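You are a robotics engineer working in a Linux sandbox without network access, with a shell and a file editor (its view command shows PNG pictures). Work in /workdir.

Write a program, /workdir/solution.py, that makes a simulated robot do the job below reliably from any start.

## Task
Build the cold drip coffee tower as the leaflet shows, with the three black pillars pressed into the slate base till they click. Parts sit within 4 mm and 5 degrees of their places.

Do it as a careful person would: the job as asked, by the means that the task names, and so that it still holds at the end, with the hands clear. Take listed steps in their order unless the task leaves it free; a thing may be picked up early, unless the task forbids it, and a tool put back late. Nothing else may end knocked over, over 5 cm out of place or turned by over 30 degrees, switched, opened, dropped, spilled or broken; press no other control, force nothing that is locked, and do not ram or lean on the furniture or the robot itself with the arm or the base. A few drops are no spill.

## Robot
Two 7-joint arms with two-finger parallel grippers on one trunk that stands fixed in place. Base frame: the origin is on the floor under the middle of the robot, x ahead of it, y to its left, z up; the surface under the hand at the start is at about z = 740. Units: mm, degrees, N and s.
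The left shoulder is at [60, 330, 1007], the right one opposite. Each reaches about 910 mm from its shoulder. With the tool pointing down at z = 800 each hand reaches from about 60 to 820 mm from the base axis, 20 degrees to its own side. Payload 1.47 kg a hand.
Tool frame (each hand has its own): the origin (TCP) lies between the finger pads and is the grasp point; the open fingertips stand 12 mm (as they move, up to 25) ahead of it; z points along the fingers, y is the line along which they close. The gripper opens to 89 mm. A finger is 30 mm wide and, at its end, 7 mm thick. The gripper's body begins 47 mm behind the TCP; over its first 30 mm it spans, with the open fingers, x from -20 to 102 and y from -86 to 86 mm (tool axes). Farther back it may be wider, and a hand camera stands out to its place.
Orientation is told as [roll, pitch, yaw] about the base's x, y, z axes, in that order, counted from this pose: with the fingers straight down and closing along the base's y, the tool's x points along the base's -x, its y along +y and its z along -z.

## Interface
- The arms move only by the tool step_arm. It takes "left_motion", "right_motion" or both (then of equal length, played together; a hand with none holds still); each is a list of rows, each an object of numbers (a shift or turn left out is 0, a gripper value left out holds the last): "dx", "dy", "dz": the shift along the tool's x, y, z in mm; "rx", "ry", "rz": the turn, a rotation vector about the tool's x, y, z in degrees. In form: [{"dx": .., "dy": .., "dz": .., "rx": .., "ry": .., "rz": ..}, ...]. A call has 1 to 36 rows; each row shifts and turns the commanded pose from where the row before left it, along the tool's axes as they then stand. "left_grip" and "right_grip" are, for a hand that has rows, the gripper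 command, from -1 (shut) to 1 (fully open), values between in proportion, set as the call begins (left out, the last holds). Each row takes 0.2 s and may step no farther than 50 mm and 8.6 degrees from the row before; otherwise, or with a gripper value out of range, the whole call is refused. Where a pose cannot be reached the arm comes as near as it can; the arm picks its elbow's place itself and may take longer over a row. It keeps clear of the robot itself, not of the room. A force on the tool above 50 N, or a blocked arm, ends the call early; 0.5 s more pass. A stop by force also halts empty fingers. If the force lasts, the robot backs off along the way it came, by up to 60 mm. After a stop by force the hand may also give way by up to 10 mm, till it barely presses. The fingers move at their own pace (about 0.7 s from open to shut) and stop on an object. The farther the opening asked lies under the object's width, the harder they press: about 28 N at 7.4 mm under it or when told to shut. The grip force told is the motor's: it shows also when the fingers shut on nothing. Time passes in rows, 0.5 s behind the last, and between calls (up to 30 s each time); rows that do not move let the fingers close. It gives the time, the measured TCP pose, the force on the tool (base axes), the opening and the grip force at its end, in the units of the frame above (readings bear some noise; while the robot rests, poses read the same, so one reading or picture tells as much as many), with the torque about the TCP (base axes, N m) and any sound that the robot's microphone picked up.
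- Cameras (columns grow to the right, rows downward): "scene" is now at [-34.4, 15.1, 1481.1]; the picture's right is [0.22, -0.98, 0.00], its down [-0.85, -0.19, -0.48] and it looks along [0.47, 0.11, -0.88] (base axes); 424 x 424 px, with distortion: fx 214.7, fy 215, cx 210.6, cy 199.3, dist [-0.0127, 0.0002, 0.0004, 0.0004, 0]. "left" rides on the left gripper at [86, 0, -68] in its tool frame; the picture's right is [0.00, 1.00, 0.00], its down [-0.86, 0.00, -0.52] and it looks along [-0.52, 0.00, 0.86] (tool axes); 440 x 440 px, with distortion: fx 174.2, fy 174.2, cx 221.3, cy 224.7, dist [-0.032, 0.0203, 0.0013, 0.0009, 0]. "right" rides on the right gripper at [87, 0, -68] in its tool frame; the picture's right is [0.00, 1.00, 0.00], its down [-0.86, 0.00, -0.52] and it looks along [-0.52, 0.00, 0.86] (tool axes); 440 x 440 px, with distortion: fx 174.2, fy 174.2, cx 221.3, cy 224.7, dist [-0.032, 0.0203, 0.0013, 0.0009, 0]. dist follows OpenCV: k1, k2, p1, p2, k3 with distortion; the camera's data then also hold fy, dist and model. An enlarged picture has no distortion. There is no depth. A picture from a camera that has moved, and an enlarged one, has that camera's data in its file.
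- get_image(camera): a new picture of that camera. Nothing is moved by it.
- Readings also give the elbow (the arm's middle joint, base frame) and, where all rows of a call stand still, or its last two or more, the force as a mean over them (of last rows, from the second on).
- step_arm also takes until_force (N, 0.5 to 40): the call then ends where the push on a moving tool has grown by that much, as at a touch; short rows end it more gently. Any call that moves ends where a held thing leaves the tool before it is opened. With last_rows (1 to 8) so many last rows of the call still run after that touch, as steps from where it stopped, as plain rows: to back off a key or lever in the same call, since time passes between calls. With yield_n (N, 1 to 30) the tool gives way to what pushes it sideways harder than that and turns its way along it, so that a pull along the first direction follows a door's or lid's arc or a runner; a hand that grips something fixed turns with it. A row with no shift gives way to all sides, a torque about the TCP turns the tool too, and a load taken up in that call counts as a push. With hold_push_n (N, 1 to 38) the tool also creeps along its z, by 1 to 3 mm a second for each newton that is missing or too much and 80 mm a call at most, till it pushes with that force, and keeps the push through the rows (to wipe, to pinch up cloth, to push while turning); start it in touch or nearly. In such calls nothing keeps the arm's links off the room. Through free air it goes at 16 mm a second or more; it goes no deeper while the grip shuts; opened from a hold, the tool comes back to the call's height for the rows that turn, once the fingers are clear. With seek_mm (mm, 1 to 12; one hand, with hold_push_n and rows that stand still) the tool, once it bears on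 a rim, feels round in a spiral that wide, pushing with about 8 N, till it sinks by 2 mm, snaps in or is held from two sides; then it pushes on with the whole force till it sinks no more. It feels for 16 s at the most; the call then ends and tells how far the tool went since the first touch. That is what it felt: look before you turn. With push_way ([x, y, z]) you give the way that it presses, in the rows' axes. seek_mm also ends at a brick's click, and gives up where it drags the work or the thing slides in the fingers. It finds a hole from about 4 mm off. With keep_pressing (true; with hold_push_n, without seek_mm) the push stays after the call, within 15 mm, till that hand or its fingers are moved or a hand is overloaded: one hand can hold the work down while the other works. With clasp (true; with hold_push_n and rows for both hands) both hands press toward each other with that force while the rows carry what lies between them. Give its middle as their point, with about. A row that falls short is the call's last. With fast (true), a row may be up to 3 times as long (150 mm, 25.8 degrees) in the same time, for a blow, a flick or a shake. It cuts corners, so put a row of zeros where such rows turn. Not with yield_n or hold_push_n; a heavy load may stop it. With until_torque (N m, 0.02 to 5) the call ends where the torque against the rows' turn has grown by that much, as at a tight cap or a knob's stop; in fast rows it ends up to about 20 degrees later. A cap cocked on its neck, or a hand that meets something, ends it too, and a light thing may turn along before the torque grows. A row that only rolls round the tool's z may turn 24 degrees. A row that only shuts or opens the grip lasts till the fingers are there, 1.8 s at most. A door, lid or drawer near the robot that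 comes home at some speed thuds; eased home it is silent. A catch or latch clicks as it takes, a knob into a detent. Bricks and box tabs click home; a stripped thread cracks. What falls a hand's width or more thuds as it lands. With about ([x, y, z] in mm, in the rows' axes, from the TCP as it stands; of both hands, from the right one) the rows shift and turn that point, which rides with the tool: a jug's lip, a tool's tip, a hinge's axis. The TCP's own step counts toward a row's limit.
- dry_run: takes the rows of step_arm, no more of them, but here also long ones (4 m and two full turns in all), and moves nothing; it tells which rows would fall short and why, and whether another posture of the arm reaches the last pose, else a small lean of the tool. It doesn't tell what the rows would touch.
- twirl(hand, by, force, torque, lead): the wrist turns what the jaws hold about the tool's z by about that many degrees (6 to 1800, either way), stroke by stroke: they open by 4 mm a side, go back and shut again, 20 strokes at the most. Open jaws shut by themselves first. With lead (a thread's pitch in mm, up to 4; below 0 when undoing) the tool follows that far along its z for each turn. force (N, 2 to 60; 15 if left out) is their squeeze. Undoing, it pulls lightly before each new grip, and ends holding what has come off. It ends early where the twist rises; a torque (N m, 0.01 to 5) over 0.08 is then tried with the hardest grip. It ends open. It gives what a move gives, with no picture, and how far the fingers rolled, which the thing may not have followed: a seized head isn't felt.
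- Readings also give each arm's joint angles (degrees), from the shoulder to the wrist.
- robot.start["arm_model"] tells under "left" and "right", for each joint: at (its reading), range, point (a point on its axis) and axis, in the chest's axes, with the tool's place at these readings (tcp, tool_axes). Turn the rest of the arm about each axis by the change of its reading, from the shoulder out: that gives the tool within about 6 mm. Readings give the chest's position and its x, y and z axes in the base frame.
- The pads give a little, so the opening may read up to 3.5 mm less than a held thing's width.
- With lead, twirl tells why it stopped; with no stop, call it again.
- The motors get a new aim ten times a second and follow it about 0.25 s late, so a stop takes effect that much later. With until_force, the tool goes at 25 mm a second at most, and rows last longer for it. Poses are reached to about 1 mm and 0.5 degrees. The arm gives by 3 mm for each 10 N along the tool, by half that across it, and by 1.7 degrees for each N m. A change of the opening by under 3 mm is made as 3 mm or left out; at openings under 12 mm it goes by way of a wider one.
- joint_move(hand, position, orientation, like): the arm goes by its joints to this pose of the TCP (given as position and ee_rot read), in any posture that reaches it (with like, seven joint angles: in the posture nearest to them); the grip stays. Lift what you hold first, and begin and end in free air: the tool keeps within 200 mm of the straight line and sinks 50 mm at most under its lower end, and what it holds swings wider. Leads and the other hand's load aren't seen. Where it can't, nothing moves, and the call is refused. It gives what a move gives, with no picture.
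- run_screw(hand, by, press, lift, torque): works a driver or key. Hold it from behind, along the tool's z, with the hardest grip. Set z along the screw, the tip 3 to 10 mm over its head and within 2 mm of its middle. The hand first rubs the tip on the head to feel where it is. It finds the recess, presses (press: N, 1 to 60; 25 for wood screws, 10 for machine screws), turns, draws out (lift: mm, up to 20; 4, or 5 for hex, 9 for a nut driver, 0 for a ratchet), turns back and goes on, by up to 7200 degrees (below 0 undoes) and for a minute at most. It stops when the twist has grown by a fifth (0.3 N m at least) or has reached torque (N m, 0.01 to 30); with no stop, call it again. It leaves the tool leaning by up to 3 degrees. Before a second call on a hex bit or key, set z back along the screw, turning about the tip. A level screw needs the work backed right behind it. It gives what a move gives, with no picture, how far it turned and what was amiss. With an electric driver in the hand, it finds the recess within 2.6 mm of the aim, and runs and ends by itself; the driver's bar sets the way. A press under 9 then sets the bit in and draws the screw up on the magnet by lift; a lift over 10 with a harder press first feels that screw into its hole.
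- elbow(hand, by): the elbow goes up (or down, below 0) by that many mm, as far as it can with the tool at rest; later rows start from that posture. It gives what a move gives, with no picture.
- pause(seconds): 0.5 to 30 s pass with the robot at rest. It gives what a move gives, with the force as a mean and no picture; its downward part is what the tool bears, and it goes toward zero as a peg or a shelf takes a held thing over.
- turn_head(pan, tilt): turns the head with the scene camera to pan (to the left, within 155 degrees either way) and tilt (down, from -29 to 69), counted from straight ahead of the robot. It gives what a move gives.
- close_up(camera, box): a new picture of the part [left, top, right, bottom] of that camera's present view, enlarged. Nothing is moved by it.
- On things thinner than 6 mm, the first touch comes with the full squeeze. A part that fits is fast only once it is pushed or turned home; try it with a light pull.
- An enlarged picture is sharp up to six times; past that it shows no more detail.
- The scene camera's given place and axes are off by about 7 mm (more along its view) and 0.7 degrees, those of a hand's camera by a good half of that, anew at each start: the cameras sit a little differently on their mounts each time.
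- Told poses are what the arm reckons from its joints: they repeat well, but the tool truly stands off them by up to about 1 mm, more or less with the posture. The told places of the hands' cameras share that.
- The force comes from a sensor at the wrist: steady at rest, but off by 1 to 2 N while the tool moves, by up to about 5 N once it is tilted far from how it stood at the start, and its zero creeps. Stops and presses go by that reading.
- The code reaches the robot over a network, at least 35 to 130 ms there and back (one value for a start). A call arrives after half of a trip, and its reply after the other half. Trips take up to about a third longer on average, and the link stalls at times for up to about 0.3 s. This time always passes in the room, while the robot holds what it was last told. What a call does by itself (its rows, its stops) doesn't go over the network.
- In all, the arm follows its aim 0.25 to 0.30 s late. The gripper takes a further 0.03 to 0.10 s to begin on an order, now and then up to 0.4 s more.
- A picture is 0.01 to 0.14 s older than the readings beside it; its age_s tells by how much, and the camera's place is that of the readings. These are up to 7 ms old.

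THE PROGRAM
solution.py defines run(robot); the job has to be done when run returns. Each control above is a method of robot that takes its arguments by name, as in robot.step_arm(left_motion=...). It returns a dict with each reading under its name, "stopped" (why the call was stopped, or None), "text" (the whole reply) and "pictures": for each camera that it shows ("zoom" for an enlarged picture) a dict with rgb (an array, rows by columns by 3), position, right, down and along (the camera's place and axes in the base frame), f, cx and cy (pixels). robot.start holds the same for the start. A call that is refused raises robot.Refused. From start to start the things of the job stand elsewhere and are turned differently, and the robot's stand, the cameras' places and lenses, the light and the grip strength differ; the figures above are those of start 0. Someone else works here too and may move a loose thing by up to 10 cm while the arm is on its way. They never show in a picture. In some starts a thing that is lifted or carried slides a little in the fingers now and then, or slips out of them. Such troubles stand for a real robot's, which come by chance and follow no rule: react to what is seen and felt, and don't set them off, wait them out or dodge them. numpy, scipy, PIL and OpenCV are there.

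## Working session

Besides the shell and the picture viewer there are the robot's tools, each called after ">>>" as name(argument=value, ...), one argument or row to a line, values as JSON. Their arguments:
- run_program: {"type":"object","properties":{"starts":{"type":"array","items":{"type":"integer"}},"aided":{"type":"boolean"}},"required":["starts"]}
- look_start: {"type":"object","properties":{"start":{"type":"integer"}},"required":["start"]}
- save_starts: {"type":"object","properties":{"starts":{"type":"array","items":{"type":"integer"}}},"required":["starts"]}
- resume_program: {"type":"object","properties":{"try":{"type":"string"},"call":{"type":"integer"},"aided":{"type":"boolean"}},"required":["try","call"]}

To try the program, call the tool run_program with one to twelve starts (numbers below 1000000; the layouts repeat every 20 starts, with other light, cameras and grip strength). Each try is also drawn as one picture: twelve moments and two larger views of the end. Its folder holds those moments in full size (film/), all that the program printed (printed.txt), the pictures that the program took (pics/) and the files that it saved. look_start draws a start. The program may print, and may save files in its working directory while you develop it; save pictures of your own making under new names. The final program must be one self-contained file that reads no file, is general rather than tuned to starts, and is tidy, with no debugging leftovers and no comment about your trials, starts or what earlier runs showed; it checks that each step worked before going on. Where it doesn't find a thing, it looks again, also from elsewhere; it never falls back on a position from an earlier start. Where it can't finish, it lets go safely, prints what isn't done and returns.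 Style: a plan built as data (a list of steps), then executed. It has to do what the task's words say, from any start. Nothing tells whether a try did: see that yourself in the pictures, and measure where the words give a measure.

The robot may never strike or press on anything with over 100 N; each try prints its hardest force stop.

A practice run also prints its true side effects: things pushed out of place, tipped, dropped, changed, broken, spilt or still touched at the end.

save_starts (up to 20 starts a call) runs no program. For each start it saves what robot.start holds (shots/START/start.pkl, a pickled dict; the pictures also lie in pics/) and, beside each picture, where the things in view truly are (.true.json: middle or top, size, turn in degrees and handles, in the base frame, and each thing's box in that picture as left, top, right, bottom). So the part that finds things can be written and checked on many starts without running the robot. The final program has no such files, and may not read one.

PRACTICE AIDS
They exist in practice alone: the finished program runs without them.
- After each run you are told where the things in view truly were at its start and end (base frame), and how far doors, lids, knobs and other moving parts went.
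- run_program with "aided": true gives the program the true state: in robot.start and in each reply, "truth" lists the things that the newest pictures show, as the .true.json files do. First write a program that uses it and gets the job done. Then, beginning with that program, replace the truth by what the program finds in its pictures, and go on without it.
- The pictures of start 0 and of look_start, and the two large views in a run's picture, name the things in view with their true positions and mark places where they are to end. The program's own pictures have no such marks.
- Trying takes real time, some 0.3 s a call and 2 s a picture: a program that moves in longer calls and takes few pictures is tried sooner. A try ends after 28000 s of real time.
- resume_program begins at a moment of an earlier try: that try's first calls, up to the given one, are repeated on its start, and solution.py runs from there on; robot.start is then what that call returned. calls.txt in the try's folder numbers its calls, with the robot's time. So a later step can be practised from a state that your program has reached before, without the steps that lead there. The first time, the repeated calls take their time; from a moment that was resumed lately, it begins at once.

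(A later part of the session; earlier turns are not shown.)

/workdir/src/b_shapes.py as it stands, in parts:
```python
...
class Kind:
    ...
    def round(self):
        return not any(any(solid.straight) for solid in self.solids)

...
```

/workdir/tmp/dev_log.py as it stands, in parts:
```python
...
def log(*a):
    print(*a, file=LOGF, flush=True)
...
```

View /workdir/runs/016_start19/film.png

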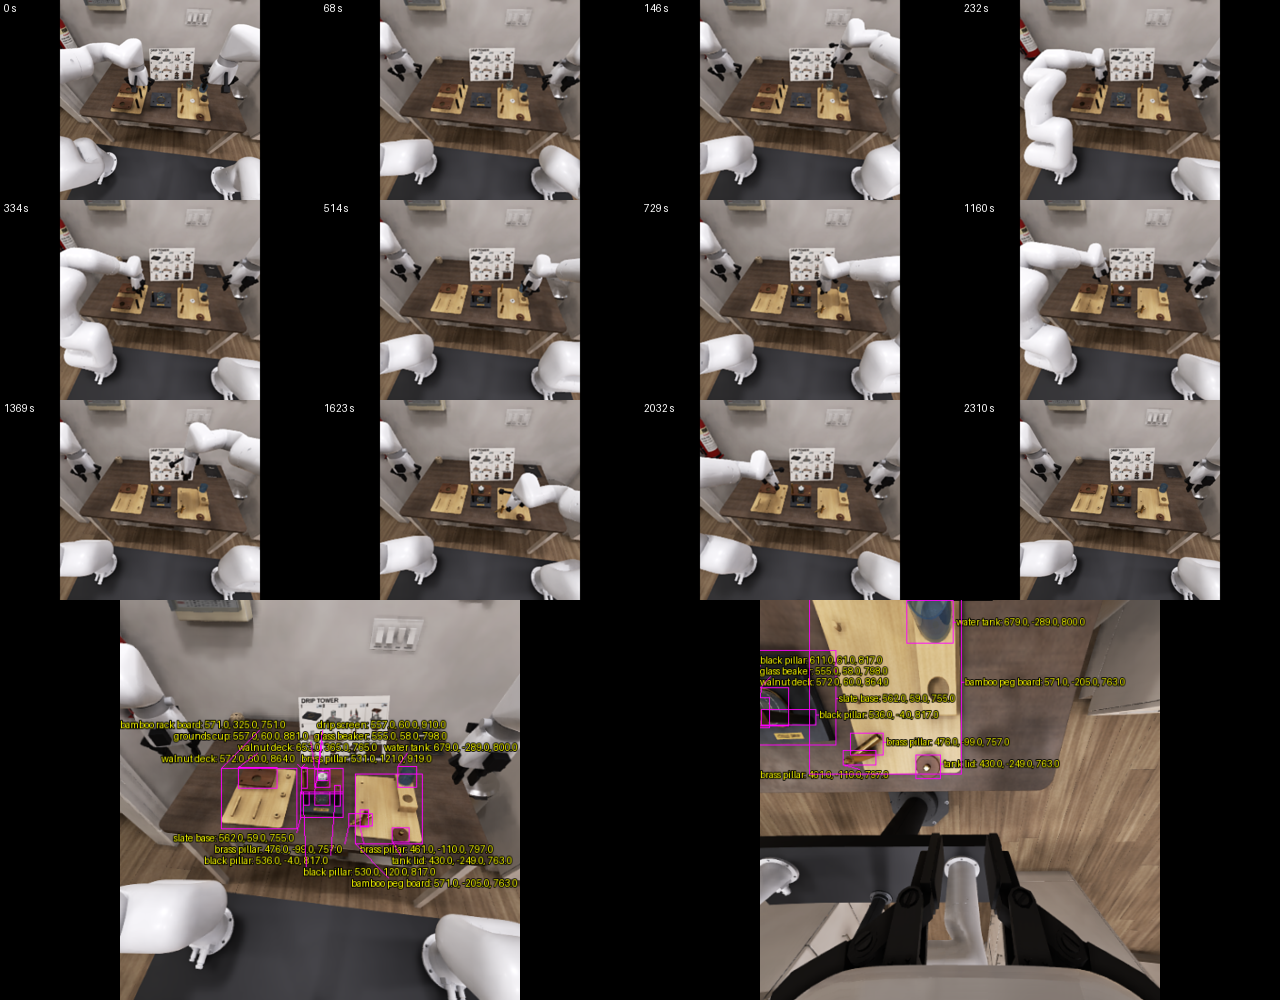

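```bash
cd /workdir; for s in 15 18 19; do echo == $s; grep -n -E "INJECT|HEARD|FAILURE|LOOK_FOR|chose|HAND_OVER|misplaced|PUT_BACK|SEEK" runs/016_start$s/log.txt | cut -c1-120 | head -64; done
```

```text
== 15
74:    chose right lean 12 at [698. -98. 782.] tilt 0
81:FAILURE in fetch the glass beaker is not where it was
85:LOOK_FOR glass beaker 
107:    chose right lean 12 at [ 650. -123.  782.] tilt 0
133:    misplaced 1.4
135:    chose left lean 0 at [680. 331. 815.] tilt 0
150:INJECT DROP black pillar 2 11 fall 74
154:FAILURE in put the black pillar has slipped
160:LOOK_FOR black pillar 
182:    chose left lean 0 at [460. 332. 815.] tilt 0
228:    misplaced 1.2
230:    chose left lean 0 at [570. 331. 815.] tilt 0
267:    misplaced 2.3
279:    misplaced 1.9
281:    chose left lean 75 at [597. 283. 754.] tilt 83
294:HAND_OVER left third black pillar 
338:    misplaced 1.1
340:    chose left lean 0 at [473. 466. 765.] tilt 0
357:INJECT DROP walnut deck 3 19 fall 74
361:FAILURE in put the walnut deck has slipped
367:LOOK_FOR walnut deck 
381:    chose left lean 0 at [480. 424. 765.] tilt 0
416:    misplaced 1.0
418:    chose right lean 22 at [ 583. -188.  798.] tilt 0
449:    misplaced 0.9
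451:    chose right lean 22 at [ 570. -109.  761.] tilt 0
465:INJECT DROP drip screen 13 15 fall 75
469:FAILURE in put the drip screen has slipped
475:LOOK_FOR drip screen 
497:    chose right lean 22 at [569.  95. 883.] tilt 0
525:    misplaced 1.0
527:    chose right lean 32 at [460.  -8. 798.] tilt 0
540:INJECT DROP brass pillar 10 15 fall 65
544:FAILURE in put the brass pillar has slipped
550:LOOK_FOR brass pillar 
572:    chose right lean 32 at [582.  90. 919.] tilt 0
598:    misplaced 0.5
600:    chose right lean 22 at [571.  -8. 798.] tilt 0
612:INJECT DROP brass pillar 10 20 fall 39
616:FAILURE in put the right arm did not get through (injected)
638:    misplaced 1.0
640:    chose right lean 12 at [681.  -8. 798.] tilt 0
667:    misplaced 0.8
669:    chose left lean 0 at [637. 466. 765.] tilt 0
687:INJECT DROP walnut deck 2 23 fall 70
691:FAILURE in put the walnut deck has slipped
697:LOOK_FOR walnut deck 
711:    chose left lean 0 at [629. 444. 765.] tilt 0
742:    misplaced 0.6
744:    chose right lean 32 at [ 679. -187.  800.] tilt 0
757:INJECT DROP water tank 18 19 fall 32
760:HEARD 484 ['heard: thud']
762:HEARD 485 ['heard: thud, thud']
763:FAILURE in put the water tank has slipped
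769:LOOK_FOR water tank 
957:FAILURE in look_for the water tank is nowhere to be seen
961:LOOK_FOR water tank 
1149:FAILURE in look_for the water tank is nowhere to be seen
1153:LOOK_FOR water tank 
1343:FAILURE in look_for the water tank is nowhere to be seen
1347:LOOK_FOR water tank 
1528:FAILURE in look_for the water tank is nowhere to be seen
1532:LOOK_FOR water tank 
1722:FAILURE in look_for the water tank is nowhere to be seen
== 18
74:    chose right lean 12 at [ 557. -109.  782.] tilt 0
89:INJECT DROP glass beaker 17 20 fall 57
93:FAILURE in put the glass beaker has slipped
99:LOOK_FOR glass beaker 
121:    chose right lean 12 at [528. 124. 798.] tilt 0
148:    misplaced 0.8
150:    chose left lean 0 at [520. 330. 815.] tilt 0
193:    misplaced 0.6
195:    chose left lean 0 at [630. 330. 815.] tilt 0
237:    misplaced 3.4
252:    misplaced 0.9
254:    chose left lean 0 at [409. 330. 815.] tilt 0
266:INJECT DROP black pillar 3 32 fall 57
270:FAILURE in put the black pillar has slipped
273:HEARD 174 ['heard: thud']
277:LOOK_FOR black pillar 
455:FAILURE in look_for the left arm did not get through (out of reach)
459:LOOK_FOR black pillar 
627:FAILURE in look_for the right arm did not get through (out of reach)
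631:LOOK_FOR black pillar 
802:FAILURE in look_for the right arm did not get through (out of reach)
806:LOOK_FOR black pillar 
977:FAILURE in look_for the right arm did not get through (out of reach)
981:LOOK_FOR black pillar 
1119:FAILURE in look_for the left arm did not get through (it fell short)
1123:LOOK_FOR black pillar 
1296:FAILURE in look_for the black pillar is nowhere to be seen
1300:LOOK_FOR black pillar 
1470:FAILURE in look_for the right arm did not get through (out of reach)
== 19
73:    chose right lean 0 at [ 728. -183.  782.] tilt 0
86:INJECT DROP glass beaker 2 7 fall 57
90:FAILURE in put the glass beaker has slipped
96:LOOK_FOR glass beaker 
118:    chose right lean 22 at [ 727. -181.  782.] tilt 0
145:    misplaced 0.9
147:    chose left lean 0 at [680. 230. 815.] tilt 0
176:SEEK left
196:    misplaced 4.4
211:    misplaced 0.8
213:    chose left lean 0 at [570. 230. 815.] tilt 0
256:    misplaced 0.8
258:    chose left lean 0 at [460. 231. 815.] tilt 0
300:    misplaced 1.9
302:    chose left lean 0 at [473. 366. 765.] tilt 0
334:    misplaced 1.4
336:    chose right lean 0 at [ 584. -289.  798.] tilt 0
364:    misplaced 0.8
366:    chose right lean 0 at [ 585. -205.  761.] tilt 0
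380:INJECT DROP drip screen 14 18 fall 68
383:HEARD 251 ['heard: thud']
385:FAILURE in put the drip screen has slipped
391:LOOK_FOR drip screen 
413:    chose right lean 0 at [376. -11. 753.] tilt 0
439:    misplaced 0.8
441:    chose right lean 12 at [ 682. -110.  798.] tilt 0
469:    misplaced 1.2
471:    chose right lean 0 at [ 572. -109.  798.] tilt 0
484:INJECT DROP brass pillar 2 19 fall 58
488:FAILURE in put the brass pillar has slipped
494:LOOK_FOR brass pillar 
658:FAILURE in look_for the brass pillar is nowhere to be seen
662:LOOK_FOR brass pillar 
815:FAILURE in look_for the brass pillar is nowhere to be seen
819:LOOK_FOR brass pillar 
984:FAILURE in look_for the brass pillar is nowhere to be seen
988:LOOK_FOR brass pillar 
1151:FAILURE in look_for the brass pillar is nowhere to be seen
1155:LOOK_FOR brass pillar 
1318:FAILURE in look_for the brass pillar is nowhere to be seen
1322:LOOK_FOR brass pillar 
1344:    chose right lean 105 at [ 484. -109.  757.] tilt 88
1356:HAND_OVER right second brass pillar 
1359:FAILURE in hand_over the right arm did not get through (out of reach)
1366:HAND_OVER right second brass pillar 
1368:FAILURE in hand_over the right arm did not get through (out of reach)
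1375:PUT_BACK right 
```

```bash
cd /workdir && sed -n 1322,1392p runs/016_start19/log.txt | cut -c1-260 | grep -v "see\[.*share 0.[012]"; echo; sed -n 281,338p runs/016_start15/log.txt | cut -c1-210 | head -36
```

```text
LOOK_FOR brass pillar 
  #661 2197.5 r n11  [510.6, -113.7, 1057.6] [8.0, 12.6, -125.3] F [-0.4, 0.0, 0.7] M [0.01, -0.03, 0.03] op 41.5 J [-8, -9, 32, 115, 5, 58, -32] 
  #662 2197.5 close_up right
  #663 2200.8 r n12  [538.8, -128.6, 1030.9] [-7.5, 6.7, 153.2] F [-0.2, 0.2, 0.6] M [-0.01, -0.01, 0.02] op 41.5 J [-10, 0, 33, 109, 0, 61, 49] 
  #664 2200.8 close_up right
    see[233] brass pillar share 0.30 n91 col 0.09 at [ 565.8 -103.2  711.4] tilt 9.3 err [ 89.8  -6.2 -45.6] ttilt 90 1s
    see[233] brass pillar share 0.30 n325 col 0.64 at [ 502.7 -121.4  796.8] tilt 13.3 err [ 41.7 -11.4  -0.2] ttilt 0 1s
    see[233] brass pillar share 0.33 n335 col 0.34 at [485.3 -88.4 791.2] tilt 29.1 err [24.3 21.6 -5.8] ttilt 0 3s
    see[233] brass pillar share 0.30 n327 col 0.35 at [ 489.6 -100.   780.3] tilt 48.8 err [13.6 -3.  23.3] ttilt 90 3s
    see[233] brass pillar share 0.37 n257 col 0.44 at [ 442.8 -120.6  757. ] tilt 101.6 err [-33.2 -23.6   0. ] ttilt 90 3s
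    see[233] brass pillar share 0.37 n205 col 0.27 at [478.5 -82.9 779.7] tilt 139.9 err [ 2.5 14.1 22.7] ttilt 90 3s
  #665 2220.1 r n12  [456.4, -152.6, 945.5] [8.0, 12.8, -124.2] F [-0.1, 0.0, 0.7] M [0.01, 0.01, 0.02] op 41.5 J [-4, -17, 27, 141, 12, 40, -40] 
  #666 2220.1 close_up right
  #667 2223.4 r n12  [460.8, -121.0, 922.1] [-7.6, 6.6, 154.5] F [-0.3, 0.2, 0.8] M [-0.02, -0.03, 0.02] op 41.5 J [-14, -9, 41, 135, 8, 42, 47] 
  #668 2223.4 close_up right
    see[235] brass pillar share 0.34 n81 col 0.12 at [ 577.1 -103.4  711.3] tilt 12.3 err [101.1  -6.4 -45.7] ttilt 90 1s
    see[235] brass pillar share 0.33 n303 col 0.53 at [ 483.9 -108.8  757. ] tilt 88.5 err [  7.9 -11.8  -0. ] ttilt 90 2s
    see[235] brass pillar share 0.31 n202 col 0.43 at [472.7 -86.1 781.2] tilt 139.8 err [-3.3 10.9 24.2] ttilt 90 2s
CARRY_OUT second brass pillar 
    chose right lean 105 at [ 484. -109.  757.] tilt 88
  #669 2242.4 r n1 {'right_grip': -0.28} [460.6, -121.0, 921.2] [-7.6, 6.6, 154.6] F [-0.2, 0.0, 0.9] M [-0.01, 0.0, 0.03] op 31.6 J [-14, -9, 41, 135, 8, 42, 47] 
  #670 2247.2 r n20  [463.2, -66.2, 879.6] [-10.3, -16.9, -55.9] F [-0.4, 0.3, 0.6] M [0.0, -0.04, 0.04] op 31.6 J [-1, 24, 47, 108, -33, 73, -63] 
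  #671 2247.2 close_up right
    see[236] brass pillar share 0.44 n114 col 0.49 moved [ 0.3 -0.5  0. ] tilt 88.6 err [  8.1 -12.4  -0. ] ttilt 90 0s
  #672 2248.7 r n2  [463.2, -66.2, 876.5] [-10.3, -16.9, -56.0] F [-0.5, 0.3, 0.7] M [0.01, -0.07, 0.05] op 31.6 J [-1, 24, 46, 109, -33, 73, -62] 
  #673 2253.8 r n22 {'until_force': 6} [462.9, -67.2, 774.2] [-10.5, -16.6, -56.0] F [-0.4, 0.4, 0.6] M [-0.02, -0.05, 0.03] op 31.6 J [4, 35, 40, 112, -42, 63, -55] 
  #674 2254.8 r n2  [461.5, -66.3, 774.1] [-10.5, -16.6, -56.0] F [-0.3, 0.4, 0.5] M [-0.02, -0.03, 0.02] op 31.6 J [4, 35, 40, 112, -42, 63, -55] 
  #675 2256.1 r n1 {'right_grip': -1.0} [461.6, -66.2, 774.1] [-10.5, -16.6, -56.0] F [-0.1, 0.6, 0.5] M [0.0, -0.04, 0.03] op 18.0 J [4, 35, 40, 112, -42, 63, -55] 
  #676 2258.6 r n9 {'until_force': 10} [461.9, -66.1, 802.0] [-10.5, -16.6, -56.0] F [-0.3, 0.5, -0.3] M [-0.02, -0.03, 0.04] op 18.0 J [1, 32, 43, 111, -40, 66, -56] 
  #677 2258.6 close_up right
    load[237] brass pillar moved [ 0.5 -0.8 -0.5] tilt 89.5 err [  7.9 -13.2   0.7] ttilt 90
HAND_OVER right second brass pillar 
  #678 2266.0 r n8  [461.4, -65.8, 902.8] [-10.5, -16.6, -56.0] F [-0.2, 0.1, 0.1] M [0.05, -0.02, 0.03] op 18.0 J [-2, 22, 48, 107, -31, 76, -64] 
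  #679 2269.6 r n27  [425.4, -33.4, 1009.5] [34.3, -39.8, -177.6] F [-0.4, 0.4, -0.5] M [-0.01, -0.05, 0.07] op 18.0 J [37, 59, 22, 27, -22, 146, 30] right hand out of reach, approached as far as the arm can: row 15 (row 15: the arm is stretched; short by 5.0 
FAILURE in hand_over the right arm did not get through (out of reach)
BACK_OFF 
  #680 2271.3 r n0 {'seconds': 1} [425.7, -33.4, 1009.4] [34.2, -39.7, -177.4] F [-0.1, 0.3, -0.5] M [0.0, -0.03, 0.05] op 18.0 J [37, 59, 22, 27, -22, 146, 30] 
  #681 2272.9 r n0 {'seconds': 1} [425.7, -33.4, 1009.4] [34.2, -39.7, -177.4] F [-0.2, 0.3, -0.5] M [0.0, -0.03, 0.06] op 18.0 J [37, 59, 22, 27, -22, 146, 30] 
  #682 2272.9 close_up right
    load[238] brass pillar moved [-0.6  0.3 -0.1] tilt 64.6 err [-14.2  -2.9   6.6] ttilt 115
CARRY_OUT second brass pillar 
HAND_OVER right second brass pillar 
  #683 2278.2 r n13  [424.9, -33.2, 1010.5] [34.1, -40.1, -177.9] F [-0.2, 0.3, -0.2] M [0.01, -0.06, 0.05] op 18.0 J [38, 60, 22, 24, -22, 148, 29] right hand out of reach, approached as far as the arm can: row 1 (row 1: the arm is stretched; short by 9.0 mm 
FAILURE in hand_over the right arm did not get through (out of reach)
WITHDRAW 
BACK_OFF 
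  #684 2279.8 r n0 {'seconds': 1} [425.1, -33.4, 1010.1] [34.1, -40.1, -177.9] F [-0.1, 0.2, -0.5] M [0.01, -0.04, 0.03] op 18.0 J [38, 60, 22, 24, -22, 148, 29] 
  #685 2281.4 r n0 {'seconds': 1} [425.1, -33.4, 1010.1] [34.1, -40.1, -177.9] F [-0.2, 0.2, -0.4] M [0.01, -0.05, 0.04] op 18.0 J [38, 60, 22, 24, -22, 148, 29] 
  #686 2281.4 close_up right
    load[239] brass pillar moved [-0.1 -0.5  0.1] tilt 64.4 err [-14.   -2.9   6.8] ttilt 115
PUT_BACK right 
  #687 2288.6 r n15  [460.9, -65.0, 899.1] [-10.9, -18.4, -55.5] F [-0.3, 0.3, 0.1] M [0.04, -0.02, 0.03] op 18.0 J [6, 20, 39, 107, -29, 75, -65] 
  #688 2294.6 r n27 {'until_force': 4} [460.7, -66.8, 818.5] [-10.8, -18.5, -55.5] F [-0.3, 0.2, -0.1] M [0.03, -0.03, 0.03] op 18.0 J [8, 28, 36, 111, -36, 66, -59] 
  #689 2298.7 r n27 {'until_force': 4} [460.8, -67.9, 773.7] [-10.8, -18.5, -55.5] F [-0.3, 0.5, 0.4] M [0.01, -0.05, 0.04] op 18.0 J [8, 33, 35, 112, -40, 62, -55] stopped in row 17 (right hand): touch
  #690 2299.9 r n1 {'right_grip': -0.28} [460.8, -68.0, 773.7] [-10.8, -18.5, -55.5] F [-0.3, 0.2, 0.3] M [0.0, -0.05, 0.04] op 31.6 J [8, 33, 35, 112, -40, 62, -55] 
  #691 2304.6 r n20  [460.4, -68.0, 881.9] [-10.8, -18.5, -55.6] F [-0.5, 0.2, 0.5] M [0.02, -0.06, 0.04] op 31.6 J [5, 21, 40, 109, -31, 73, -64] 
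  #692 2308.8 r n17  [431.6, -335.3, 1079.7] [-0.3, 5.1, 179.3] F [-0.5, 0.2, 0.6] M [-0.01, -0.06, 0.02] op 31.6 J [-27, -27, 20, 124, 10, 77, -10] 
  #693 2310.2 r n0  [431.9, -335.5, 1079.8] [-0.1, 4.9, 179.4] F [-0.4, 0.3, 0.6] M [-0.03, -0.05, 0.02] op 31.6 J [-1, -25, 0, 124, 0, 76, 0] 

    chose left lean 75 at [597. 283. 754.] tilt 83
  #171 428.1 l n1 {'left_grip': -0.28} [552.0, 179.9, 924.3] [0.0, 0.1, 140.1] F [0.0, -0.2, 0.0] M [0.04, -0.01, 0.01] op 31.6 J [-12, 12, 31, 111, -7, 58, -18] 
  #172 430.3 l n8  [600.8, 270.5, 822.9] [-0.4, 7.8, 101.6] F [-0.4, -0.1, -0.1] M [0.04, -0.06, 0.03] op 31.6 J [-25, 27, 32, 113, -9, 42, -69] 
  #173 430.3 close_up left
    see[44] black pillar share 0.53 n173 col 0.58 moved [-0.5  1.7 -0.2] tilt 83.0 err [-1.2  2.5 -1.3] ttilt 83 1s
  #174 432.1 l n2  [599.9, 272.1, 822.0] [-0.4, 7.8, 101.6] F [0.0, 0.0, 0.0] M [0.02, 0.01, 0.03] op 31.6 J [-26, 26, 32, 113, -9, 42, -69] 
  #175 434.9 l n11 {'until_force': 6} [600.1, 271.8, 772.9] [-0.4, 7.8, 101.6] F [0.2, 0.1, 0.2] M [0.01, 0.03, 0.02] op 31.6 J [-23, 32, 28, 114, -12, 36, -67] 
  #176 435.9 l n2  [600.1, 272.0, 772.9] [-0.4, 7.8, 101.6] F [0.0, 0.1, 0.2] M [0.01, 0.0, 0.02] op 31.6 J [-23, 32, 28, 114, -12, 36, -67] 
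  #177 437.0 l n2  [599.2, 271.8, 772.9] [-0.4, 7.8, 101.6] F [0.2, 0.0, 0.0] M [0.02, 0.02, 0.03] op 31.6 J [-23, 32, 29, 114, -12, 36, -67] 
  #178 438.0 l n1 {'left_grip': -1.0} [599.5, 271.9, 772.8] [-0.4, 7.8, 101.5] F [1.0, 0.4, -0.2] M [0.0, -0.01, -0.03] op 17.9 J [-23, 32, 29, 114, -12, 36, -67] 
  #179 440.4 l n9 {'until_force': 10} [598.3, 271.6, 800.9] [-0.5, 7.9, 101.4] F [-0.1, 0.1, -0.3] M [0.0, 0.0, 0.01] op 17.9 J [-25, 28, 30, 114, -10, 39, -68] 
  #180 440.4 close_up left
    load[45] black pillar moved [-0.4  0.1  0.3] tilt 83.0 err [-0.5  3.4 -1. ] ttilt 84
HAND_OVER left third black pillar 
  #181 448.8 l n3  [598.7, 272.3, 826.8] [-0.5, 7.9, 101.4] F [-0.2, 0.1, -0.5] M [0.0, -0.03, 0.02] op 17.9 J [-26, 26, 32, 113, -8, 42, -69] 
  #182 454.0 l n23  [394.9, -5.2, 1144.5] [-29.6, -58.3, -112.4] F [0.1, -0.1, -0.5] M [0.0, 0.0, -0.03] op 17.9 J [1, 20, 24, 81, 47, 112, 83] 
  #183 454.0 close_up left
    load[46] black pillar moved [ 0.3  2.4 -1.9] tilt 19.6 err [-1.1 -0.   1.1] ttilt 20
  #184 460.1 r n1 {'right_grip': -0.06} [431.2, -234.2, 1079.5] [0.2, 5.1, -165.3] F [-0.1, 0.0, 0.2] M [0.02, -0.02, -0.01] op 42.1 J [17, -23, -2, 122, -1, 76, 1] 
  #185 462.7 r n10  [374.6, -58.9, 1249.5] [-16.3, 23.8, -144.9] F [0.1, -0.3, 0.1] M [0.06, -0.03, -0.02] op 42.1 J [29, -24, 1, 103, 19, 79, -8] 
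  #186 463.7 r n2  [374.6, -59.1, 1249.5] [-16.3, 23.8, -144.9] F [-0.2, -0.2, 0.1] M [0.05, -0.06, -0.04] op 42.1 J [29, -24, 1, 103, 19, 79, -8] 
  #187 467.7 r n17 {'until_force': 6} [375.5, -32.7, 1174.9] [-16.3, 23.8, -144.9] F [-0.1, -0.1, 0.4] M [0.02, -0.04, -0.04] op 42.1 J [30, -26, 4, 117, 20, 67, -9] 
  #188 468.9 r n1 {'right_grip': -1.0} [375.5, -32.7, 1175.1] [-16.3, 23.8, -144.9] F [-0.2, 0.2, 0.5] M [0.01, -0.01, -0.01] op 17.9 J [30, -26, 4, 117, 20, 67, -9] 
  #189 469.9 l n1 {'left_grip': -0.28} [395.0, -5.4, 1144.3] [-29.5, -58.3, -112.5] F [0.0, 0.2, -0.2] M [-0.02, 0.02, 0.0] op 31.6 J [1, 20, 24, 81, 47, 112, 83] 
  #190 472.9 l n12  [468.9, 43.5, 1190.2] [-29.5, -58.3, -112.5] F [0.2, -0.1, -0.2] M [-0.01, 0.02, -0.03] op 31.6 J [1, 39, 23, 46, 46, 127, 94] 
  #191 477.4 l n19  [430.2, 556.1, 1078.9] [0.1, 5.0, -148.8] F [0.1, -0.3, 0.1] M [0.06, 0.02, 0.0] op 31.6 J [-30, -13, -1, 113, 0, 75, 0] 
  #192 482.0 r n18  [589.4, 36.9, 887.2] [0.0, 12.0, -99.9] F [0.2, -0.1, 0.3] M [0.01, 0.01, -0.01] op 17.9 J [30, 32, 3, 89, 9, 52, -53] 
  #193 482.0 close_up right
    see[47] slate base share 0.67 n254 col 0.51 moved [-0.2  1.3  0.6] tilt 0.0 err [-1.4  1.7  0.4] ttilt 0 0s
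  #194 482.0 close_up right
    load[48] black pillar moved [ 0.   0.5 -0.3] tilt 1.2 err [-0.5  1.2  1. ] ttilt 1
  #195 489.3 r n5  [597.2, 88.0, 932.0] [0.5, 11.1, -99.7] F [0.1, -0.1, 0.3] M [0.02, 0.0, -0.01] op 17.9 J [34, 38, 3, 72, 6, 62, -47] 
  #196 493.1 r n16 {'until_force': 6} [598.1, 87.9, 861.4] [0.5, 10.7, -99.7] F [0.0, -0.1, 0.3] M [0.02, -0.02, 0.0] op 17.9 J [35, 42, 1, 77, 8, 54, -49] 
PRESS_HOME right  
  #197 495.0 r n13 {'until_force': 3.5} [598.3, 87.9, 857.4] [0.5, 10.7, -99.7] F [0.2, 0.5, 0.9] M [0.02, 0.01, -0.01] op 17.9 J [35, 42, 1, 77, 8, 53, -49] stopped in row 7 (right hand): touch
  #198 496.0 r n2  [598.8, 87.4, 857.3] [0.2, 10.9, -100.0] F [-1.2, -0.6, 3.8] M [0.0, 0.05, -0.01] op 17.9 J [35, 42, 1, 77, 8, 53, -49] 
```

```bash
cd /workdir && cat tools/shots.py tools/data.py; grep -n "see\[" runs/016_start19/log.txt | sed -n '1,400p' | awk -F: '$1>494 && $1<560' | cut -c1-150
```

```text
"""python3 tools/shots.py RUN COLS SIZE idx... : montage of kept shots"""
import sys,pickle,cv2,numpy as np
d=pickle.load(open(f'/workdir/runs/{sys.argv[1]}/data.pkl','rb'))['shots']; cols,S=int(sys.argv[2]),int(sys.argv[3])
idx=[i for a in sys.argv[4:] for i in (range(*map(int,a.split(':'))) if ':' in a else [int(a)])]
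ims=[]
for i in idx:
    if i>=len(d): continue
    im=cv2.resize(d[i]['pic']['rgb'],(S,S),interpolation=cv2.INTER_AREA); cv2.putText(im,f"{i} {d[i]['tag']} f{d[i]['pic']['f']:.0f}",(2,12),0,0.45,(0,255,0),1); ims.append(im)
while len(ims)%cols: ims.append(ims[0]*0)
cv2.imwrite('/workdir/tmp/m.png',np.vstack([np.hstack(ims[i:i+cols]) for i in range(0,len(ims),cols)])[...,::-1])
"""Offline access to kept shots, with the current sources."""
import sys,glob,pickle,json,os,time,types
os.environ['OMP_NUM_THREADS']='1'; os.environ['OPENBLAS_NUM_THREADS']='1'
for f in sorted(glob.glob('/workdir/src/*.py')): exec(compile(open(f).read(),f,'exec'))
cv2.setNumThreads(1)
np.set_printoptions(suppress=True,precision=2,linewidth=200)
src=open('/workdir/tmp/dev_log.py').read()
exec(src[src.index('KINDS ='):src.index('class Spy')]); exec(src[src.index('def truth_pose'):src.index('SHOTS = []')])
log=lambda *a:None
RUNS=['011_start0']+[f'012_start{n}' for n in (21,42,66,87,109,133,156,179)]
class Run:
    def __init__(s,name):
        s.name=name; d=pickle.load(open(f'/workdir/runs/{name}/data.pkl','rb')); s.shots,s.calls,s.start=d['shots'],d['calls'],d['start']
        s.arms={k:Arm(s,k) for k in ('left','right')}; s.cams={k:a.camera for k,a in s.arms.items()}
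        if os.path.exists(f'/workdir/tmp/cal_{name}.pkl'):
            for k,e in pickle.load(open(f'/workdir/tmp/cal_{name}.pkl','rb')).items(): s.cams[k].error=e
    def view(s,i):
        h=s.shots[i]
        if 'error' in h and not os.path.exists(f'/workdir/tmp/cal_{s.name}.pkl'): s.cams[h['side']].error=[g for g in s.shots if g['side']==h['side']][-1]['error']
        h=s.shots[i]; s.arms[h['side']].opening=h['opening']; pic=dict(h['pic'])
        if 'dist' in pic:
            K=np.array([[pic['f'],0,pic['cx']],[0,pic['f'],pic['cy']],[0,0,1]]); pic['rgb']=cv2.undistort(pic['rgb'],K,np.array(pic['dist']))
        return View(s.cams[h['side']],pic)
    def world(s,i): return [Thing(KINDS[n],P) if n in KINDS else None for n,P in s.shots[i]['world']]
    def truth(s,i,kind,near):
        c=[(distance(truth_pose(t),near),truth_pose(t),t) for t in s.shots[i]['truth'] if t['name']==kind.name]
        return min(c,key=lambda x:x[0]) if c else (999,near,None)
    def tagged(s,tag,side=None): return [i for i,h in enumerate(s.shots) if h['tag']==tag and side in (None,h['side'])]
def draw(view,items,others=(),label='',S=2):
    im=cv2.resize(view.rgb.astype(np.uint8),None,fx=S,fy=S,interpolation=cv2.INTER_CUBIC)
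    im=(255*(im/255.)**0.7).astype(np.uint8)
    for kind,pose in items:
        pt,px,nm,sh=(e[0] for e in view.contours(kind,pose[None])); sh=sh&view.in_sight(pt,others)
        m=view.edge_match(px,nm,1.5)
        for p,v in zip(px[sh],m[sh]): cv2.circle(im,(int((p.real+.5)*S*4-2),int((p.imag+.5)*S*4-2)),3*S,(0,255,0) if v>.4 else (255,0,0),-1,cv2.LINE_AA,2)
    cv2.putText(im,label,(3,13*S),0,0.42*S,(255,255,0),S); return im
def sheet(ims,cols,S=None,out='/workdir/tmp/m.png'):
    ims=[cv2.resize(i,(S,S),interpolation=cv2.INTER_AREA) if S else i for i in ims]
    while len(ims)%cols: ims.append(ims[0]*0)
    cv2.imwrite(out,np.vstack([np.hstack(ims[i:i+cols]) for i in range(0,len(ims),cols)])[...,::-1])
499:    see[75] brass pillar share 0.30 n183 col 0.11 at [ 576.4 -115.5  713.8] tilt 7.3 err [100.4 -18.5 -43.2] ttilt 90 1s
500:    see[75] brass pillar share 0.36 n315 col 0.39 at [ 482.5 -106.7  794.8] tilt 12.8 err [21.5  3.3 -2.2] ttilt 0 1s
501:    see[75] brass pillar share 0.32 n334 col 0.32 at [482.8 -83.4 794.3] tilt 29.9 err [21.8 26.6 -2.7] ttilt 0 3s
502:    see[75] brass pillar share 0.31 n328 col 0.36 at [485.1 -94.7 776.7] tilt 50.3 err [ 9.1  2.3 19.7] ttilt 90 3s
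503:    see[75] brass pillar share 0.32 n239 col 0.43 at [ 443.1 -121.3  755.8] tilt 100.5 err [-32.9 -24.3  -1.2] ttilt 90 3s
504:    see[75] brass pillar share 0.39 n191 col 0.24 at [472.2 -77.9 768.9] tilt 142.1 err [-3.8 19.1 11.9] ttilt 90 3s
509:    see[77] brass pillar share 0.37 n86 col 0.15 at [ 577.2 -109.   711.5] tilt 8.5 err [101.2 -12.  -45.5] ttilt 90 1s
510:    see[77] brass pillar share 0.23 n325 col 0.57 at [ 495.  -123.1  797.6] tilt 10.2 err [ 34.  -13.1   0.6] ttilt 0 1s
511:    see[77] brass pillar share 0.23 n326 col 0.59 at [ 489.  -113.2  794.4] tilt 30.5 err [28.  -3.2 -2.6] ttilt 0 2s
512:    see[77] brass pillar share 0.21 n328 col 0.61 at [476.3 -94.1 779.3] tilt 50.7 err [ 0.3  2.9 22.3] ttilt 90 2s
513:    see[77] brass pillar share 0.26 n317 col 0.35 at [ 453.  -130.2  755.9] tilt 91.0 err [-23.  -33.2  -1.1] ttilt 90 2s
514:    see[77] brass pillar share 0.25 n227 col 0.52 at [ 487.1 -114.4  782.7] tilt 135.5 err [ 26.1  -4.4 -14.3] ttilt 0 2s
519:    see[79] brass pillar share 0.02 n35 col 0.08 at [559.5 -90.9 704. ] tilt 0.3 err [ 83.5   6.1 -53. ] ttilt 90 1s
520:    see[79] brass pillar share 0.20 n308 col 0.46 at [ 478.3 -127.1  797.3] tilt 9.8 err [ 17.3 -17.1   0.3] ttilt 0 1s
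521:    see[79] brass pillar share 0.29 n203 col 0.43 at [454.5 -91.3 797.7] tilt 28.7 err [-6.5 18.7  0.7] ttilt 0 2s
522:    see[79] brass pillar share 0.18 n203 col 0.48 at [454.6 -89.7 779.5] tilt 49.0 err [ -6.4  20.3 -17.5] ttilt 0 2s
523:    see[79] brass pillar share 0.28 n337 col 0.39 at [ 462.5 -149.9  760. ] tilt 86.9 err [  1.5 -39.9 -37. ] ttilt 0 2s
524:    see[79] brass pillar share 0.21 n169 col 0.57 at [ 481.  -121.3  783.6] tilt 138.1 err [ 20.  -11.3 -13.4] ttilt 0 2s
529:    see[81] brass pillar share 0.07 n312 col 0.22 at [ 571.9 -109.6  824.7] tilt 2.0 err [110.9   0.4  27.7] ttilt 0 1s
530:    see[81] brass pillar share 0.29 n340 col 0.49 at [ 493.2 -100.2  797.7] tilt 12.6 err [32.2  9.8  0.7] ttilt 0 1s
531:    see[81] brass pillar share 0.33 n332 col 0.43 at [490.3 -95.9 796.5] tilt 29.7 err [29.3 14.1 -0.5] ttilt 0 3s
532:    see[81] brass pillar share 0.32 n322 col 0.33 at [ 489.4 -100.3  779. ] tilt 49.5 err [13.4 -3.3 22. ] ttilt 90 3s
533:    see[81] brass pillar share 0.34 n218 col 0.20 at [ 455.1 -129.7  756.2] tilt 102.3 err [-20.9 -32.7  -0.8] ttilt 90 3s
534:    see[81] brass pillar share 0.42 n198 col 0.44 at [ 495.6 -111.4  779.4] tilt 139.9 err [ 19.6 -14.4  22.4] ttilt 90 3s
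539:    see[83] brass pillar share 0.29 n82 col 0.22 at [ 577.3 -114.4  711.1] tilt 7.0 err [101.3 -17.4 -45.9] ttilt 90 1s
540:    see[83] brass pillar share 0.19 n330 col 0.62 at [ 488.7 -111.8  797.5] tilt 9.3 err [27.7 -1.8  0.5] ttilt 0 1s
541:    see[83] brass pillar share 0.19 n335 col 0.59 at [ 489.  -111.6  794.5] tilt 30.9 err [28.  -1.6 -2.5] ttilt 0 2s
542:    see[83] brass pillar share 0.18 n327 col 0.46 at [483.3 -99.  779.9] tilt 61.2 err [ 7.3 -2.  22.9] ttilt 90 2s
543:    see[83] brass pillar share 0.27 n249 col 0.36 at [ 461.1 -146.   755.7] tilt 100.2 err [-14.9 -49.   -1.3] ttilt 90 2s
544:    see[83] brass pillar share 0.19 n194 col 0.55 at [ 489.3 -117.4  782.1] tilt 141.7 err [ 28.3  -7.4 -14.9] ttilt 0 2s
551:    see[85] brass pillar share 0.43 n36 col 0.09 at [ 571.4 -114.7  703.3] tilt 1.8 err [ 95.4 -17.7 -53.7] ttilt 90 1s
552:    see[85] brass pillar share 0.44 n331 col 0.21 at [573.8 227.6 798.2] tilt 10.8 err [  43.8  106.6 -120.8] ttilt 0 1s
553:    see[85] brass pillar share 0.45 n333 col 0.22 at [667.9 215.2 798. ] tilt 29.1 err [ 137.9   94.2 -121. ] ttilt 0 4s
554:    see[85] brass pillar share 0.23 n297 col 0.24 at [526.8  29.  900.5] tilt 52.1 err [ -3.2 -92.  -18.5] ttilt 0 3s
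555:    see[85] brass pillar share 0.24 n348 col 0.22 at [548.2 238.5 758.6] tilt 94.0 err [  18.2  117.5 -160.4] ttilt 0 3s
556:    see[85] brass pillar share 0.37 n204 col 0.14 at [693.7 208.1 781.8] tilt 137.3 err [ 163.7   87.1 -137.2] ttilt 0 3s
```

```bash
cd /workdir && python3 tools/shots.py 016_start19 3 420 74 75 76 77 235 236
```

```text
(no output)
```

View /workdir/tmp/m.png

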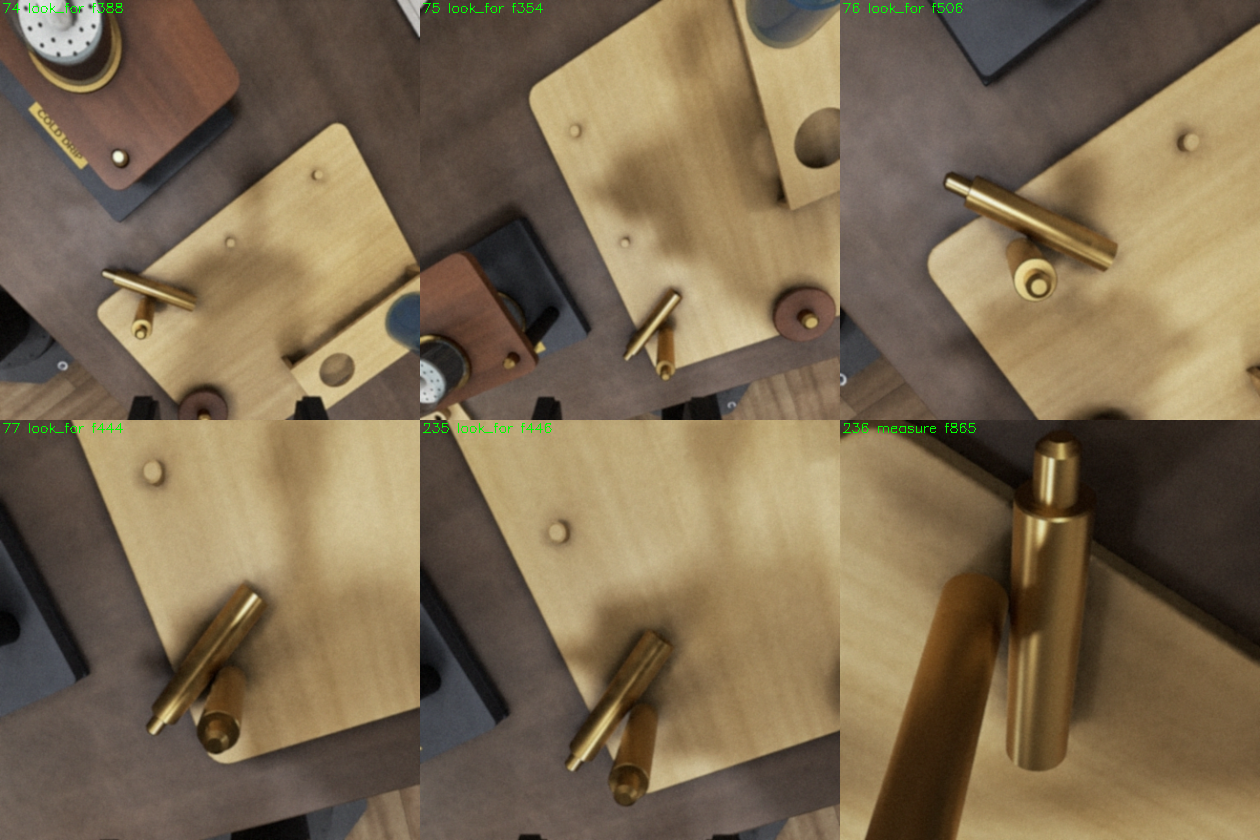

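```bash
cd /workdir && cat > tmp/v1.py <<'EOF'
import re,sys,numpy as np,glob
for f in sorted(glob.glob('/workdir/runs/016_start*/log.txt')):
    inl=False; groups={}
    for l in open(f):
        if l.startswith('LOOK_FOR'): inl=True
        if l.startswith(('CARRY_OUT','WITHDRAW')): inl=False
        m=re.match(r'\s+see\[(\d+)\] (.*) share ([\d.]+) n(\d+) col ([\d.]+) at \[(.*?)\] tilt ([\d.]+) (?:err \[(.*?)\] ttilt (\d+))?',l)
        if inl and m:
            err=np.linalg.norm([float(x) for x in m[8].split()]) if m[8] else 999
            groups.setdefault(int(m[1]),[]).append((m[2],float(m[3]),int(m[4]),float(m[5]),err,float(m[7])))
    T=[];F=[]
    for k,g in groups.items():
        b=max(g,key=lambda x:x[1]*min(x[2]/200,1)+x[3]/2)
        (T if b[4]<8 else F).append((k,*b))
    print(f); 
    for t in T: print('   T',t[0],t[1],t[2:5],round(t[5],1),t[6])
    for t in sorted(F,key=lambda t:-t[2]-t[4]/2)[:5]: print('   F',t[0],t[1],t[2:5],round(t[5],1),t[6])
EOF
python3 tmp/v1.py
```

```text
/workdir/runs/016_start14/log.txt
   F 260 black pillar (0.32, 277, 0.41) 243.1 137.3
   F 64 black pillar (0.32, 277, 0.4) 242.5 137.5
   F 162 black pillar (0.31, 292, 0.42) 242.4 133.2
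   F 194 black pillar (0.31, 282, 0.42) 242.1 136.6
   F 98 black pillar (0.31, 293, 0.41) 241.9 134.1
/workdir/runs/016_start15/log.txt
   T 16 glass beaker (0.54, 795, 0.65) 5.0 9.8
   T 18 glass beaker (0.57, 916, 0.72) 1.5 0.1
   T 29 black pillar (0.42, 359, 0.66) 1.5 82.7
   T 55 walnut deck (0.71, 362, 0.73) 1.6 0.3
   T 57 walnut deck (0.75, 362, 0.83) 1.3 0.3
   T 72 drip screen (0.6, 242, 0.92) 1.5 0.0
   T 74 drip screen (0.57, 239, 0.92) 2.1 0.1
   T 83 brass pillar (0.54, 333, 0.6) 1.9 0.3
   T 85 brass pillar (0.58, 341, 0.52) 2.4 0.3
   T 106 walnut deck (0.71, 378, 0.73) 0.8 0.7
   T 108 walnut deck (0.76, 362, 0.77) 0.7 0.0
   F 190 water tank (0.59, 164, 0.03) 816.6 71.8
   F 27 black pillar (0.33, 193, 0.47) 28.7 85.7
   F 332 water tank (0.52, 191, 0.02) 823.8 71.8
   F 284 water tank (0.44, 712, 0.14) 929.1 59.5
   F 250 water tank (0.47, 712, 0.07) 957.4 116.8
/workdir/runs/016_start18/log.txt
   T 17 glass beaker (0.6, 918, 0.75) 2.4 1.3
   T 19 glass beaker (0.64, 902, 0.69) 1.0 0.1
   F 148 black pillar (0.47, 228, 0.24) 210.3 2.3
   F 115 black pillar (0.47, 228, 0.23) 211.2 1.7
   F 208 black pillar (0.46, 228, 0.25) 210.3 2.1
   F 242 black pillar (0.46, 224, 0.24) 211.8 2.3
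   F 160 black pillar (0.39, 274, 0.35) 27.4 27.7
/workdir/runs/016_start19/log.txt
   T 17 glass beaker (0.46, 867, 0.62) 2.2 1.3
   T 19 glass beaker (0.5, 918, 0.72) 1.0 0.5
   T 61 drip screen (0.55, 239, 0.91) 1.6 0.5
   F 229 brass pillar (0.42, 221, 0.61) 23.7 29.2
   F 103 brass pillar (0.43, 219, 0.58) 23.2 29.4
   F 165 brass pillar (0.41, 209, 0.61) 23.0 30.4
   F 197 brass pillar (0.42, 219, 0.59) 23.1 29.8
   F 59 drip screen (0.3, 240, 0.8) 24.1 63.9
```

```bash
cd /workdir && for s in 14 15 18; do grep -B3 -E "FAILURE.*(out of reach|fell short)" runs/016_start$s/log.txt | grep -E "^  #.* n[0-9]" | sed -E 's/ F \[.*\] M \[[^]]*\]//' | cut -c1-330 | head -5; echo; done; cat tools/mock.py
```

```text
  #213 721.0 l n9  [169.7, 271.2, 950.7] [-2.1, 3.4, 145.4] op 42.0 J [24, -90, 4, 170, 3, 96, -10] left hand out of reach, approached as far as the arm can: row 7 (row 7: the arm would meet the robot's body; short by 19.0 mm and 2.0 degrees)
  #287 1152.9 l n9  [170.7, 280.7, 952.4] [-1.7, 3.9, 145.0] op 42.0 J [11, -92, 8, 170, 8, 98, -23] left hand out of reach, approached as far as the arm can: row 7 (row 7: the arm would meet the robot's body; short by 10.0 mm and 1.0 degrees)
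  #426 1948.2 l n9  [170.9, 275.0, 953.6] [-2.6, 3.3, 145.2] op 42.0 J [25, -90, 4, 170, 2, 96, -10] left hand out of reach, approached as far as the arm can: row 7 (row 7: the arm would meet the robot's body; short by 13.0 mm and 2.0 degrees)
  #497 2360.5 l n9  [170.2, 270.6, 951.2] [-2.1, 3.5, 145.6] op 42.0 J [26, -90, 4, 170, 2, 95, -8] left hand out of reach, approached as far as the arm can: row 7 (row 7: the arm would meet the robot's body; short by 19.0 mm and 2.0 degrees)
  #572 2794.9 l n9  [169.8, 270.3, 950.0] [-2.0, 3.2, 146.0] op 42.0 J [25, -89, 4, 170, 3, 95, -8] left hand out of reach, approached as far as the arm can: row 7 (row 7: the arm would meet the robot's body; short by 21.0 mm and 3.0 degrees)

  #1035 3648.7 r n14  [638.3, 55.0, 1135.9] [16.4, 25.3, -113.9] op 80.0 J [28, 22, 9, 72, -6, 56, -26] 
  #1037 3651.9 r n12  [674.3, 46.9, 1013.0] [-19.3, 16.1, 159.6] op 80.0 J [34, 31, -3, 75, 2, 48, 48] 

  #252 827.0 l n9  [158.5, 273.2, 917.8] [0.3, -0.2, -174.6] op 42.0 J [30, -92, -1, 176, 0, 96, 35] left hand out of reach, approached as far as the arm can: row 3 (row 3: the arm would meet the robot's body; short by 8.0 mm and 0.0 degrees)
  #323 1245.5 r n16  [176.4, 130.5, 930.9] [7.7, 12.5, -72.9] op 78.0 J [54, -6, 22, 134, 4, 37, -33] right hand out of reach, approached as far as the arm can: row 15 (row 15: the arm would meet the other arm; short by 4.0 mm and 1.0 degrees)
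  #325 1248.2 r n11  [157.3, 151.1, 911.3] [-5.2, 7.3, -138.9] op 78.0 J [52, 2, 26, 127, -2, 42, 39] right hand out of reach, approached as far as the arm can: row 9 (row 9: the arm would meet the other arm; short by 4.0 mm and 6.0 degrees)
  #399 1655.2 r n16  [176.8, 130.8, 931.2] [7.4, 12.7, -72.9] op 78.0 J [54, -6, 22, 134, 4, 37, -34] right hand out of reach, approached as far as the arm can: row 15 (row 15: the arm would meet the other arm; short by 4.0 mm and 1.0 degrees)
  #401 1657.8 r n11  [157.1, 151.1, 911.3] [-5.1, 7.9, -139.9] op 78.0 J [53, 2, 26, 127, -3, 42, 40] right hand out of reach, approached as far as the arm can: row 9 (row 9: the arm would meet the other arm; short by 4.0 mm and 6.0 degrees)

"""Offline check of the planner: ideal robot, truth as sight. mock.py [fall] starts..."""
import sys,glob,pickle,json,os,time
os.environ['OMP_NUM_THREADS']='1'; os.environ['OPENBLAS_NUM_THREADS']='1'
for f in sorted(glob.glob('/workdir/src/*.py')): exec(compile(open(f).read(),f,'exec'))
src=open('/workdir/tmp/dev_log.py').read()
exec(src[src.index('KINDS ='):src.index('class Spy')]); exec(src[src.index('def truth_pose'):src.index('SHOTS = []')])
FALL=sys.argv[1]=='fall'
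class Mock:
    Refused=KeyError
    def __init__(s,n):
        s.start=pickle.load(open(f'/workdir/shots/{n}/start.pkl','rb'))
        s.truth=[t for f in sorted(glob.glob(f'/workdir/shots/{n}/pics/*.true.json')) for t in json.load(open(f))['things']]
        if not any('rack' in t['name'] for t in s.truth):
            c=[t for t in s.truth if 'peg' in t['name']][0]['centre']; s.truth.append(dict(name='bamboo rack board',centre=[c[0],c[1]+530,751],size=[250,320,22],yaw=-90,tilt=0))
        s.things=[]
        for t in s.truth:
            if t['name'] in KINDS:
                P=truth_pose(t)
                if not any(x.kind.name==t['name'] and distance(x.pose,P)<30 for x in s.things): s.things.append(Thing(KINDS[t['name']],P))
ST={}
Camera.look=lambda s,p:1
def ff(s,v):
    T=R.things; s.base=[t for t in T if t.kind is BASE][0]; s.boards=[t for t in T if t.kind in KITS]
    c=np.mean([b.pose for b in s.boards],0)[:3,3]
    s.fixtures=[Thing(LEAFLET,shift(175)@shift(*c)),*(Thing(CLUTTER,b.pose) for b in s.boards)]
def fk(s,board,v):
    if len(v)<2: ST['bad'].append('kit views')
    s.parts+=[t for t in R.things if t.kind in KITS[board.kind]]
    s.fixtures=[t for t in s.fixtures if t.kind is not CLUTTER or distance(t.pose,board.pose)>1]
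def cal(s,v):
    if len(v)<4: ST['bad'].append('calib views')
Scene.find_furniture=ff; Scene.find_kit=fk; Scene.calibrate=cal; Scene.measure=lambda *a:[]; Scene.measure_load=lambda *a:None
def fa(s,t,v,c,span):
    if len(v)<2: ST['bad'].append('find views')
    return [Match(t.pose,1,200,1)]
Scene.sightings=fa
def move(s,*poses,pace=30.,**o):
    rows=s.rows(poses,pace); ST['t']+=len(rows)*.2+.8
    way=np.array([blend(a,b,k) for a,b in zip([s.aim,*poses],poses) for k in (.5,1)])
    q,p,strain=s.postures(way)
    ST['stretch']=max(ST['stretch'],length(p[:,5]-s.shoulder).max()); ST['j6']=min(ST['j6'],q[:,5].min()); ST['j7']=max(ST['j7'],abs(q[:,6]).max()); ST['j5']=max(ST['j5'],abs(q[:,4]).max())
    if np.isinf(strain).any(): ST['bad'].append((ST['step'],s.side,way[np.isinf(strain)][0][:3,3].round().tolist(),q[np.isinf(strain)][0].round().tolist()))
    s.aim=s.pose=poses[-1]; s.joints=q[-1]
    if s.load: s.load.pose=s.pose@s.hold
Arm.move=move
def grip(s,o): s.opening=o or ST['w']; ST['t']+=1.2
Arm.grip=grip; Arm.rest=lambda s:None
Arm.swing_to=lambda s,p:(setattr(s,'aim',p),setattr(s,'pose',p))
Builder.lower=Builder.press_home=lambda s,arm,seated:(arm.move(seated,pace=1.2),True)[1]
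_c=Builder.close_on
def close_on(s,arm,thing,grasp,*start):
    ST['w']=jaw_width(thing.kind,grasp)
    ST['out'].append(f"{thing.kind.name.split()[-1][:3]}:{arm.side[0]}{180-tilt(grasp):.0f}"); _c(s,arm,thing,grasp,*start)
Builder.close_on=close_on
for n in map(int,sys.argv[1+FALL:]):
    ST.update(t=0,stretch=0,j6=180,j7=0,j5=0,bad=[],out=[],step='look'); t0=time.time(); rng=np.random.default_rng(n)
    R=Mock(n); b=Builder(R)
    try:
        b.look_round()
        for step in PLAN:
            ST['step']=step.name
            if FALL and step.kind.round:
                t=[p for p in b.scene.parts if p.kind is step.kind and p not in b.tower.values()][0]; b.begun=t; k=t.kind; old=t.pose
                for _ in range(200):
                    c=old[:3,3]+rng.uniform(-100,100,3); t.pose=shift(*c)@turn(z=rng.uniform(0,360))@turn(y={LID:139,SCREEN:122}.get(k,90))@shift(z=-k.height/2)
                    pts=apply(t.pose,k.skin); g=b.scene.ground(t.middle[None],t)[0]; t.pose=raised(t.pose,g-pts[:,2].min())
                    if lift_needed(apply(t.pose[None],k.skin),b.scene.besides(t),0)[0]<1: break
                b.look_for(t)
                try: b.choose(step)
                except Failure: ST['out'].append('NOGRASP'); t.pose=old
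            b.carry_out(step)
        b.withdraw()
    except Failure as e: print('   FAIL',e)
    print(n,' '.join(ST['out']),*[f"{k}={ST[k]:.0f}" for k in ('t','stretch','j5','j6','j7')],f'cpu{time.time()-t0:.0f}',ST['bad'][:3],flush=True)
```

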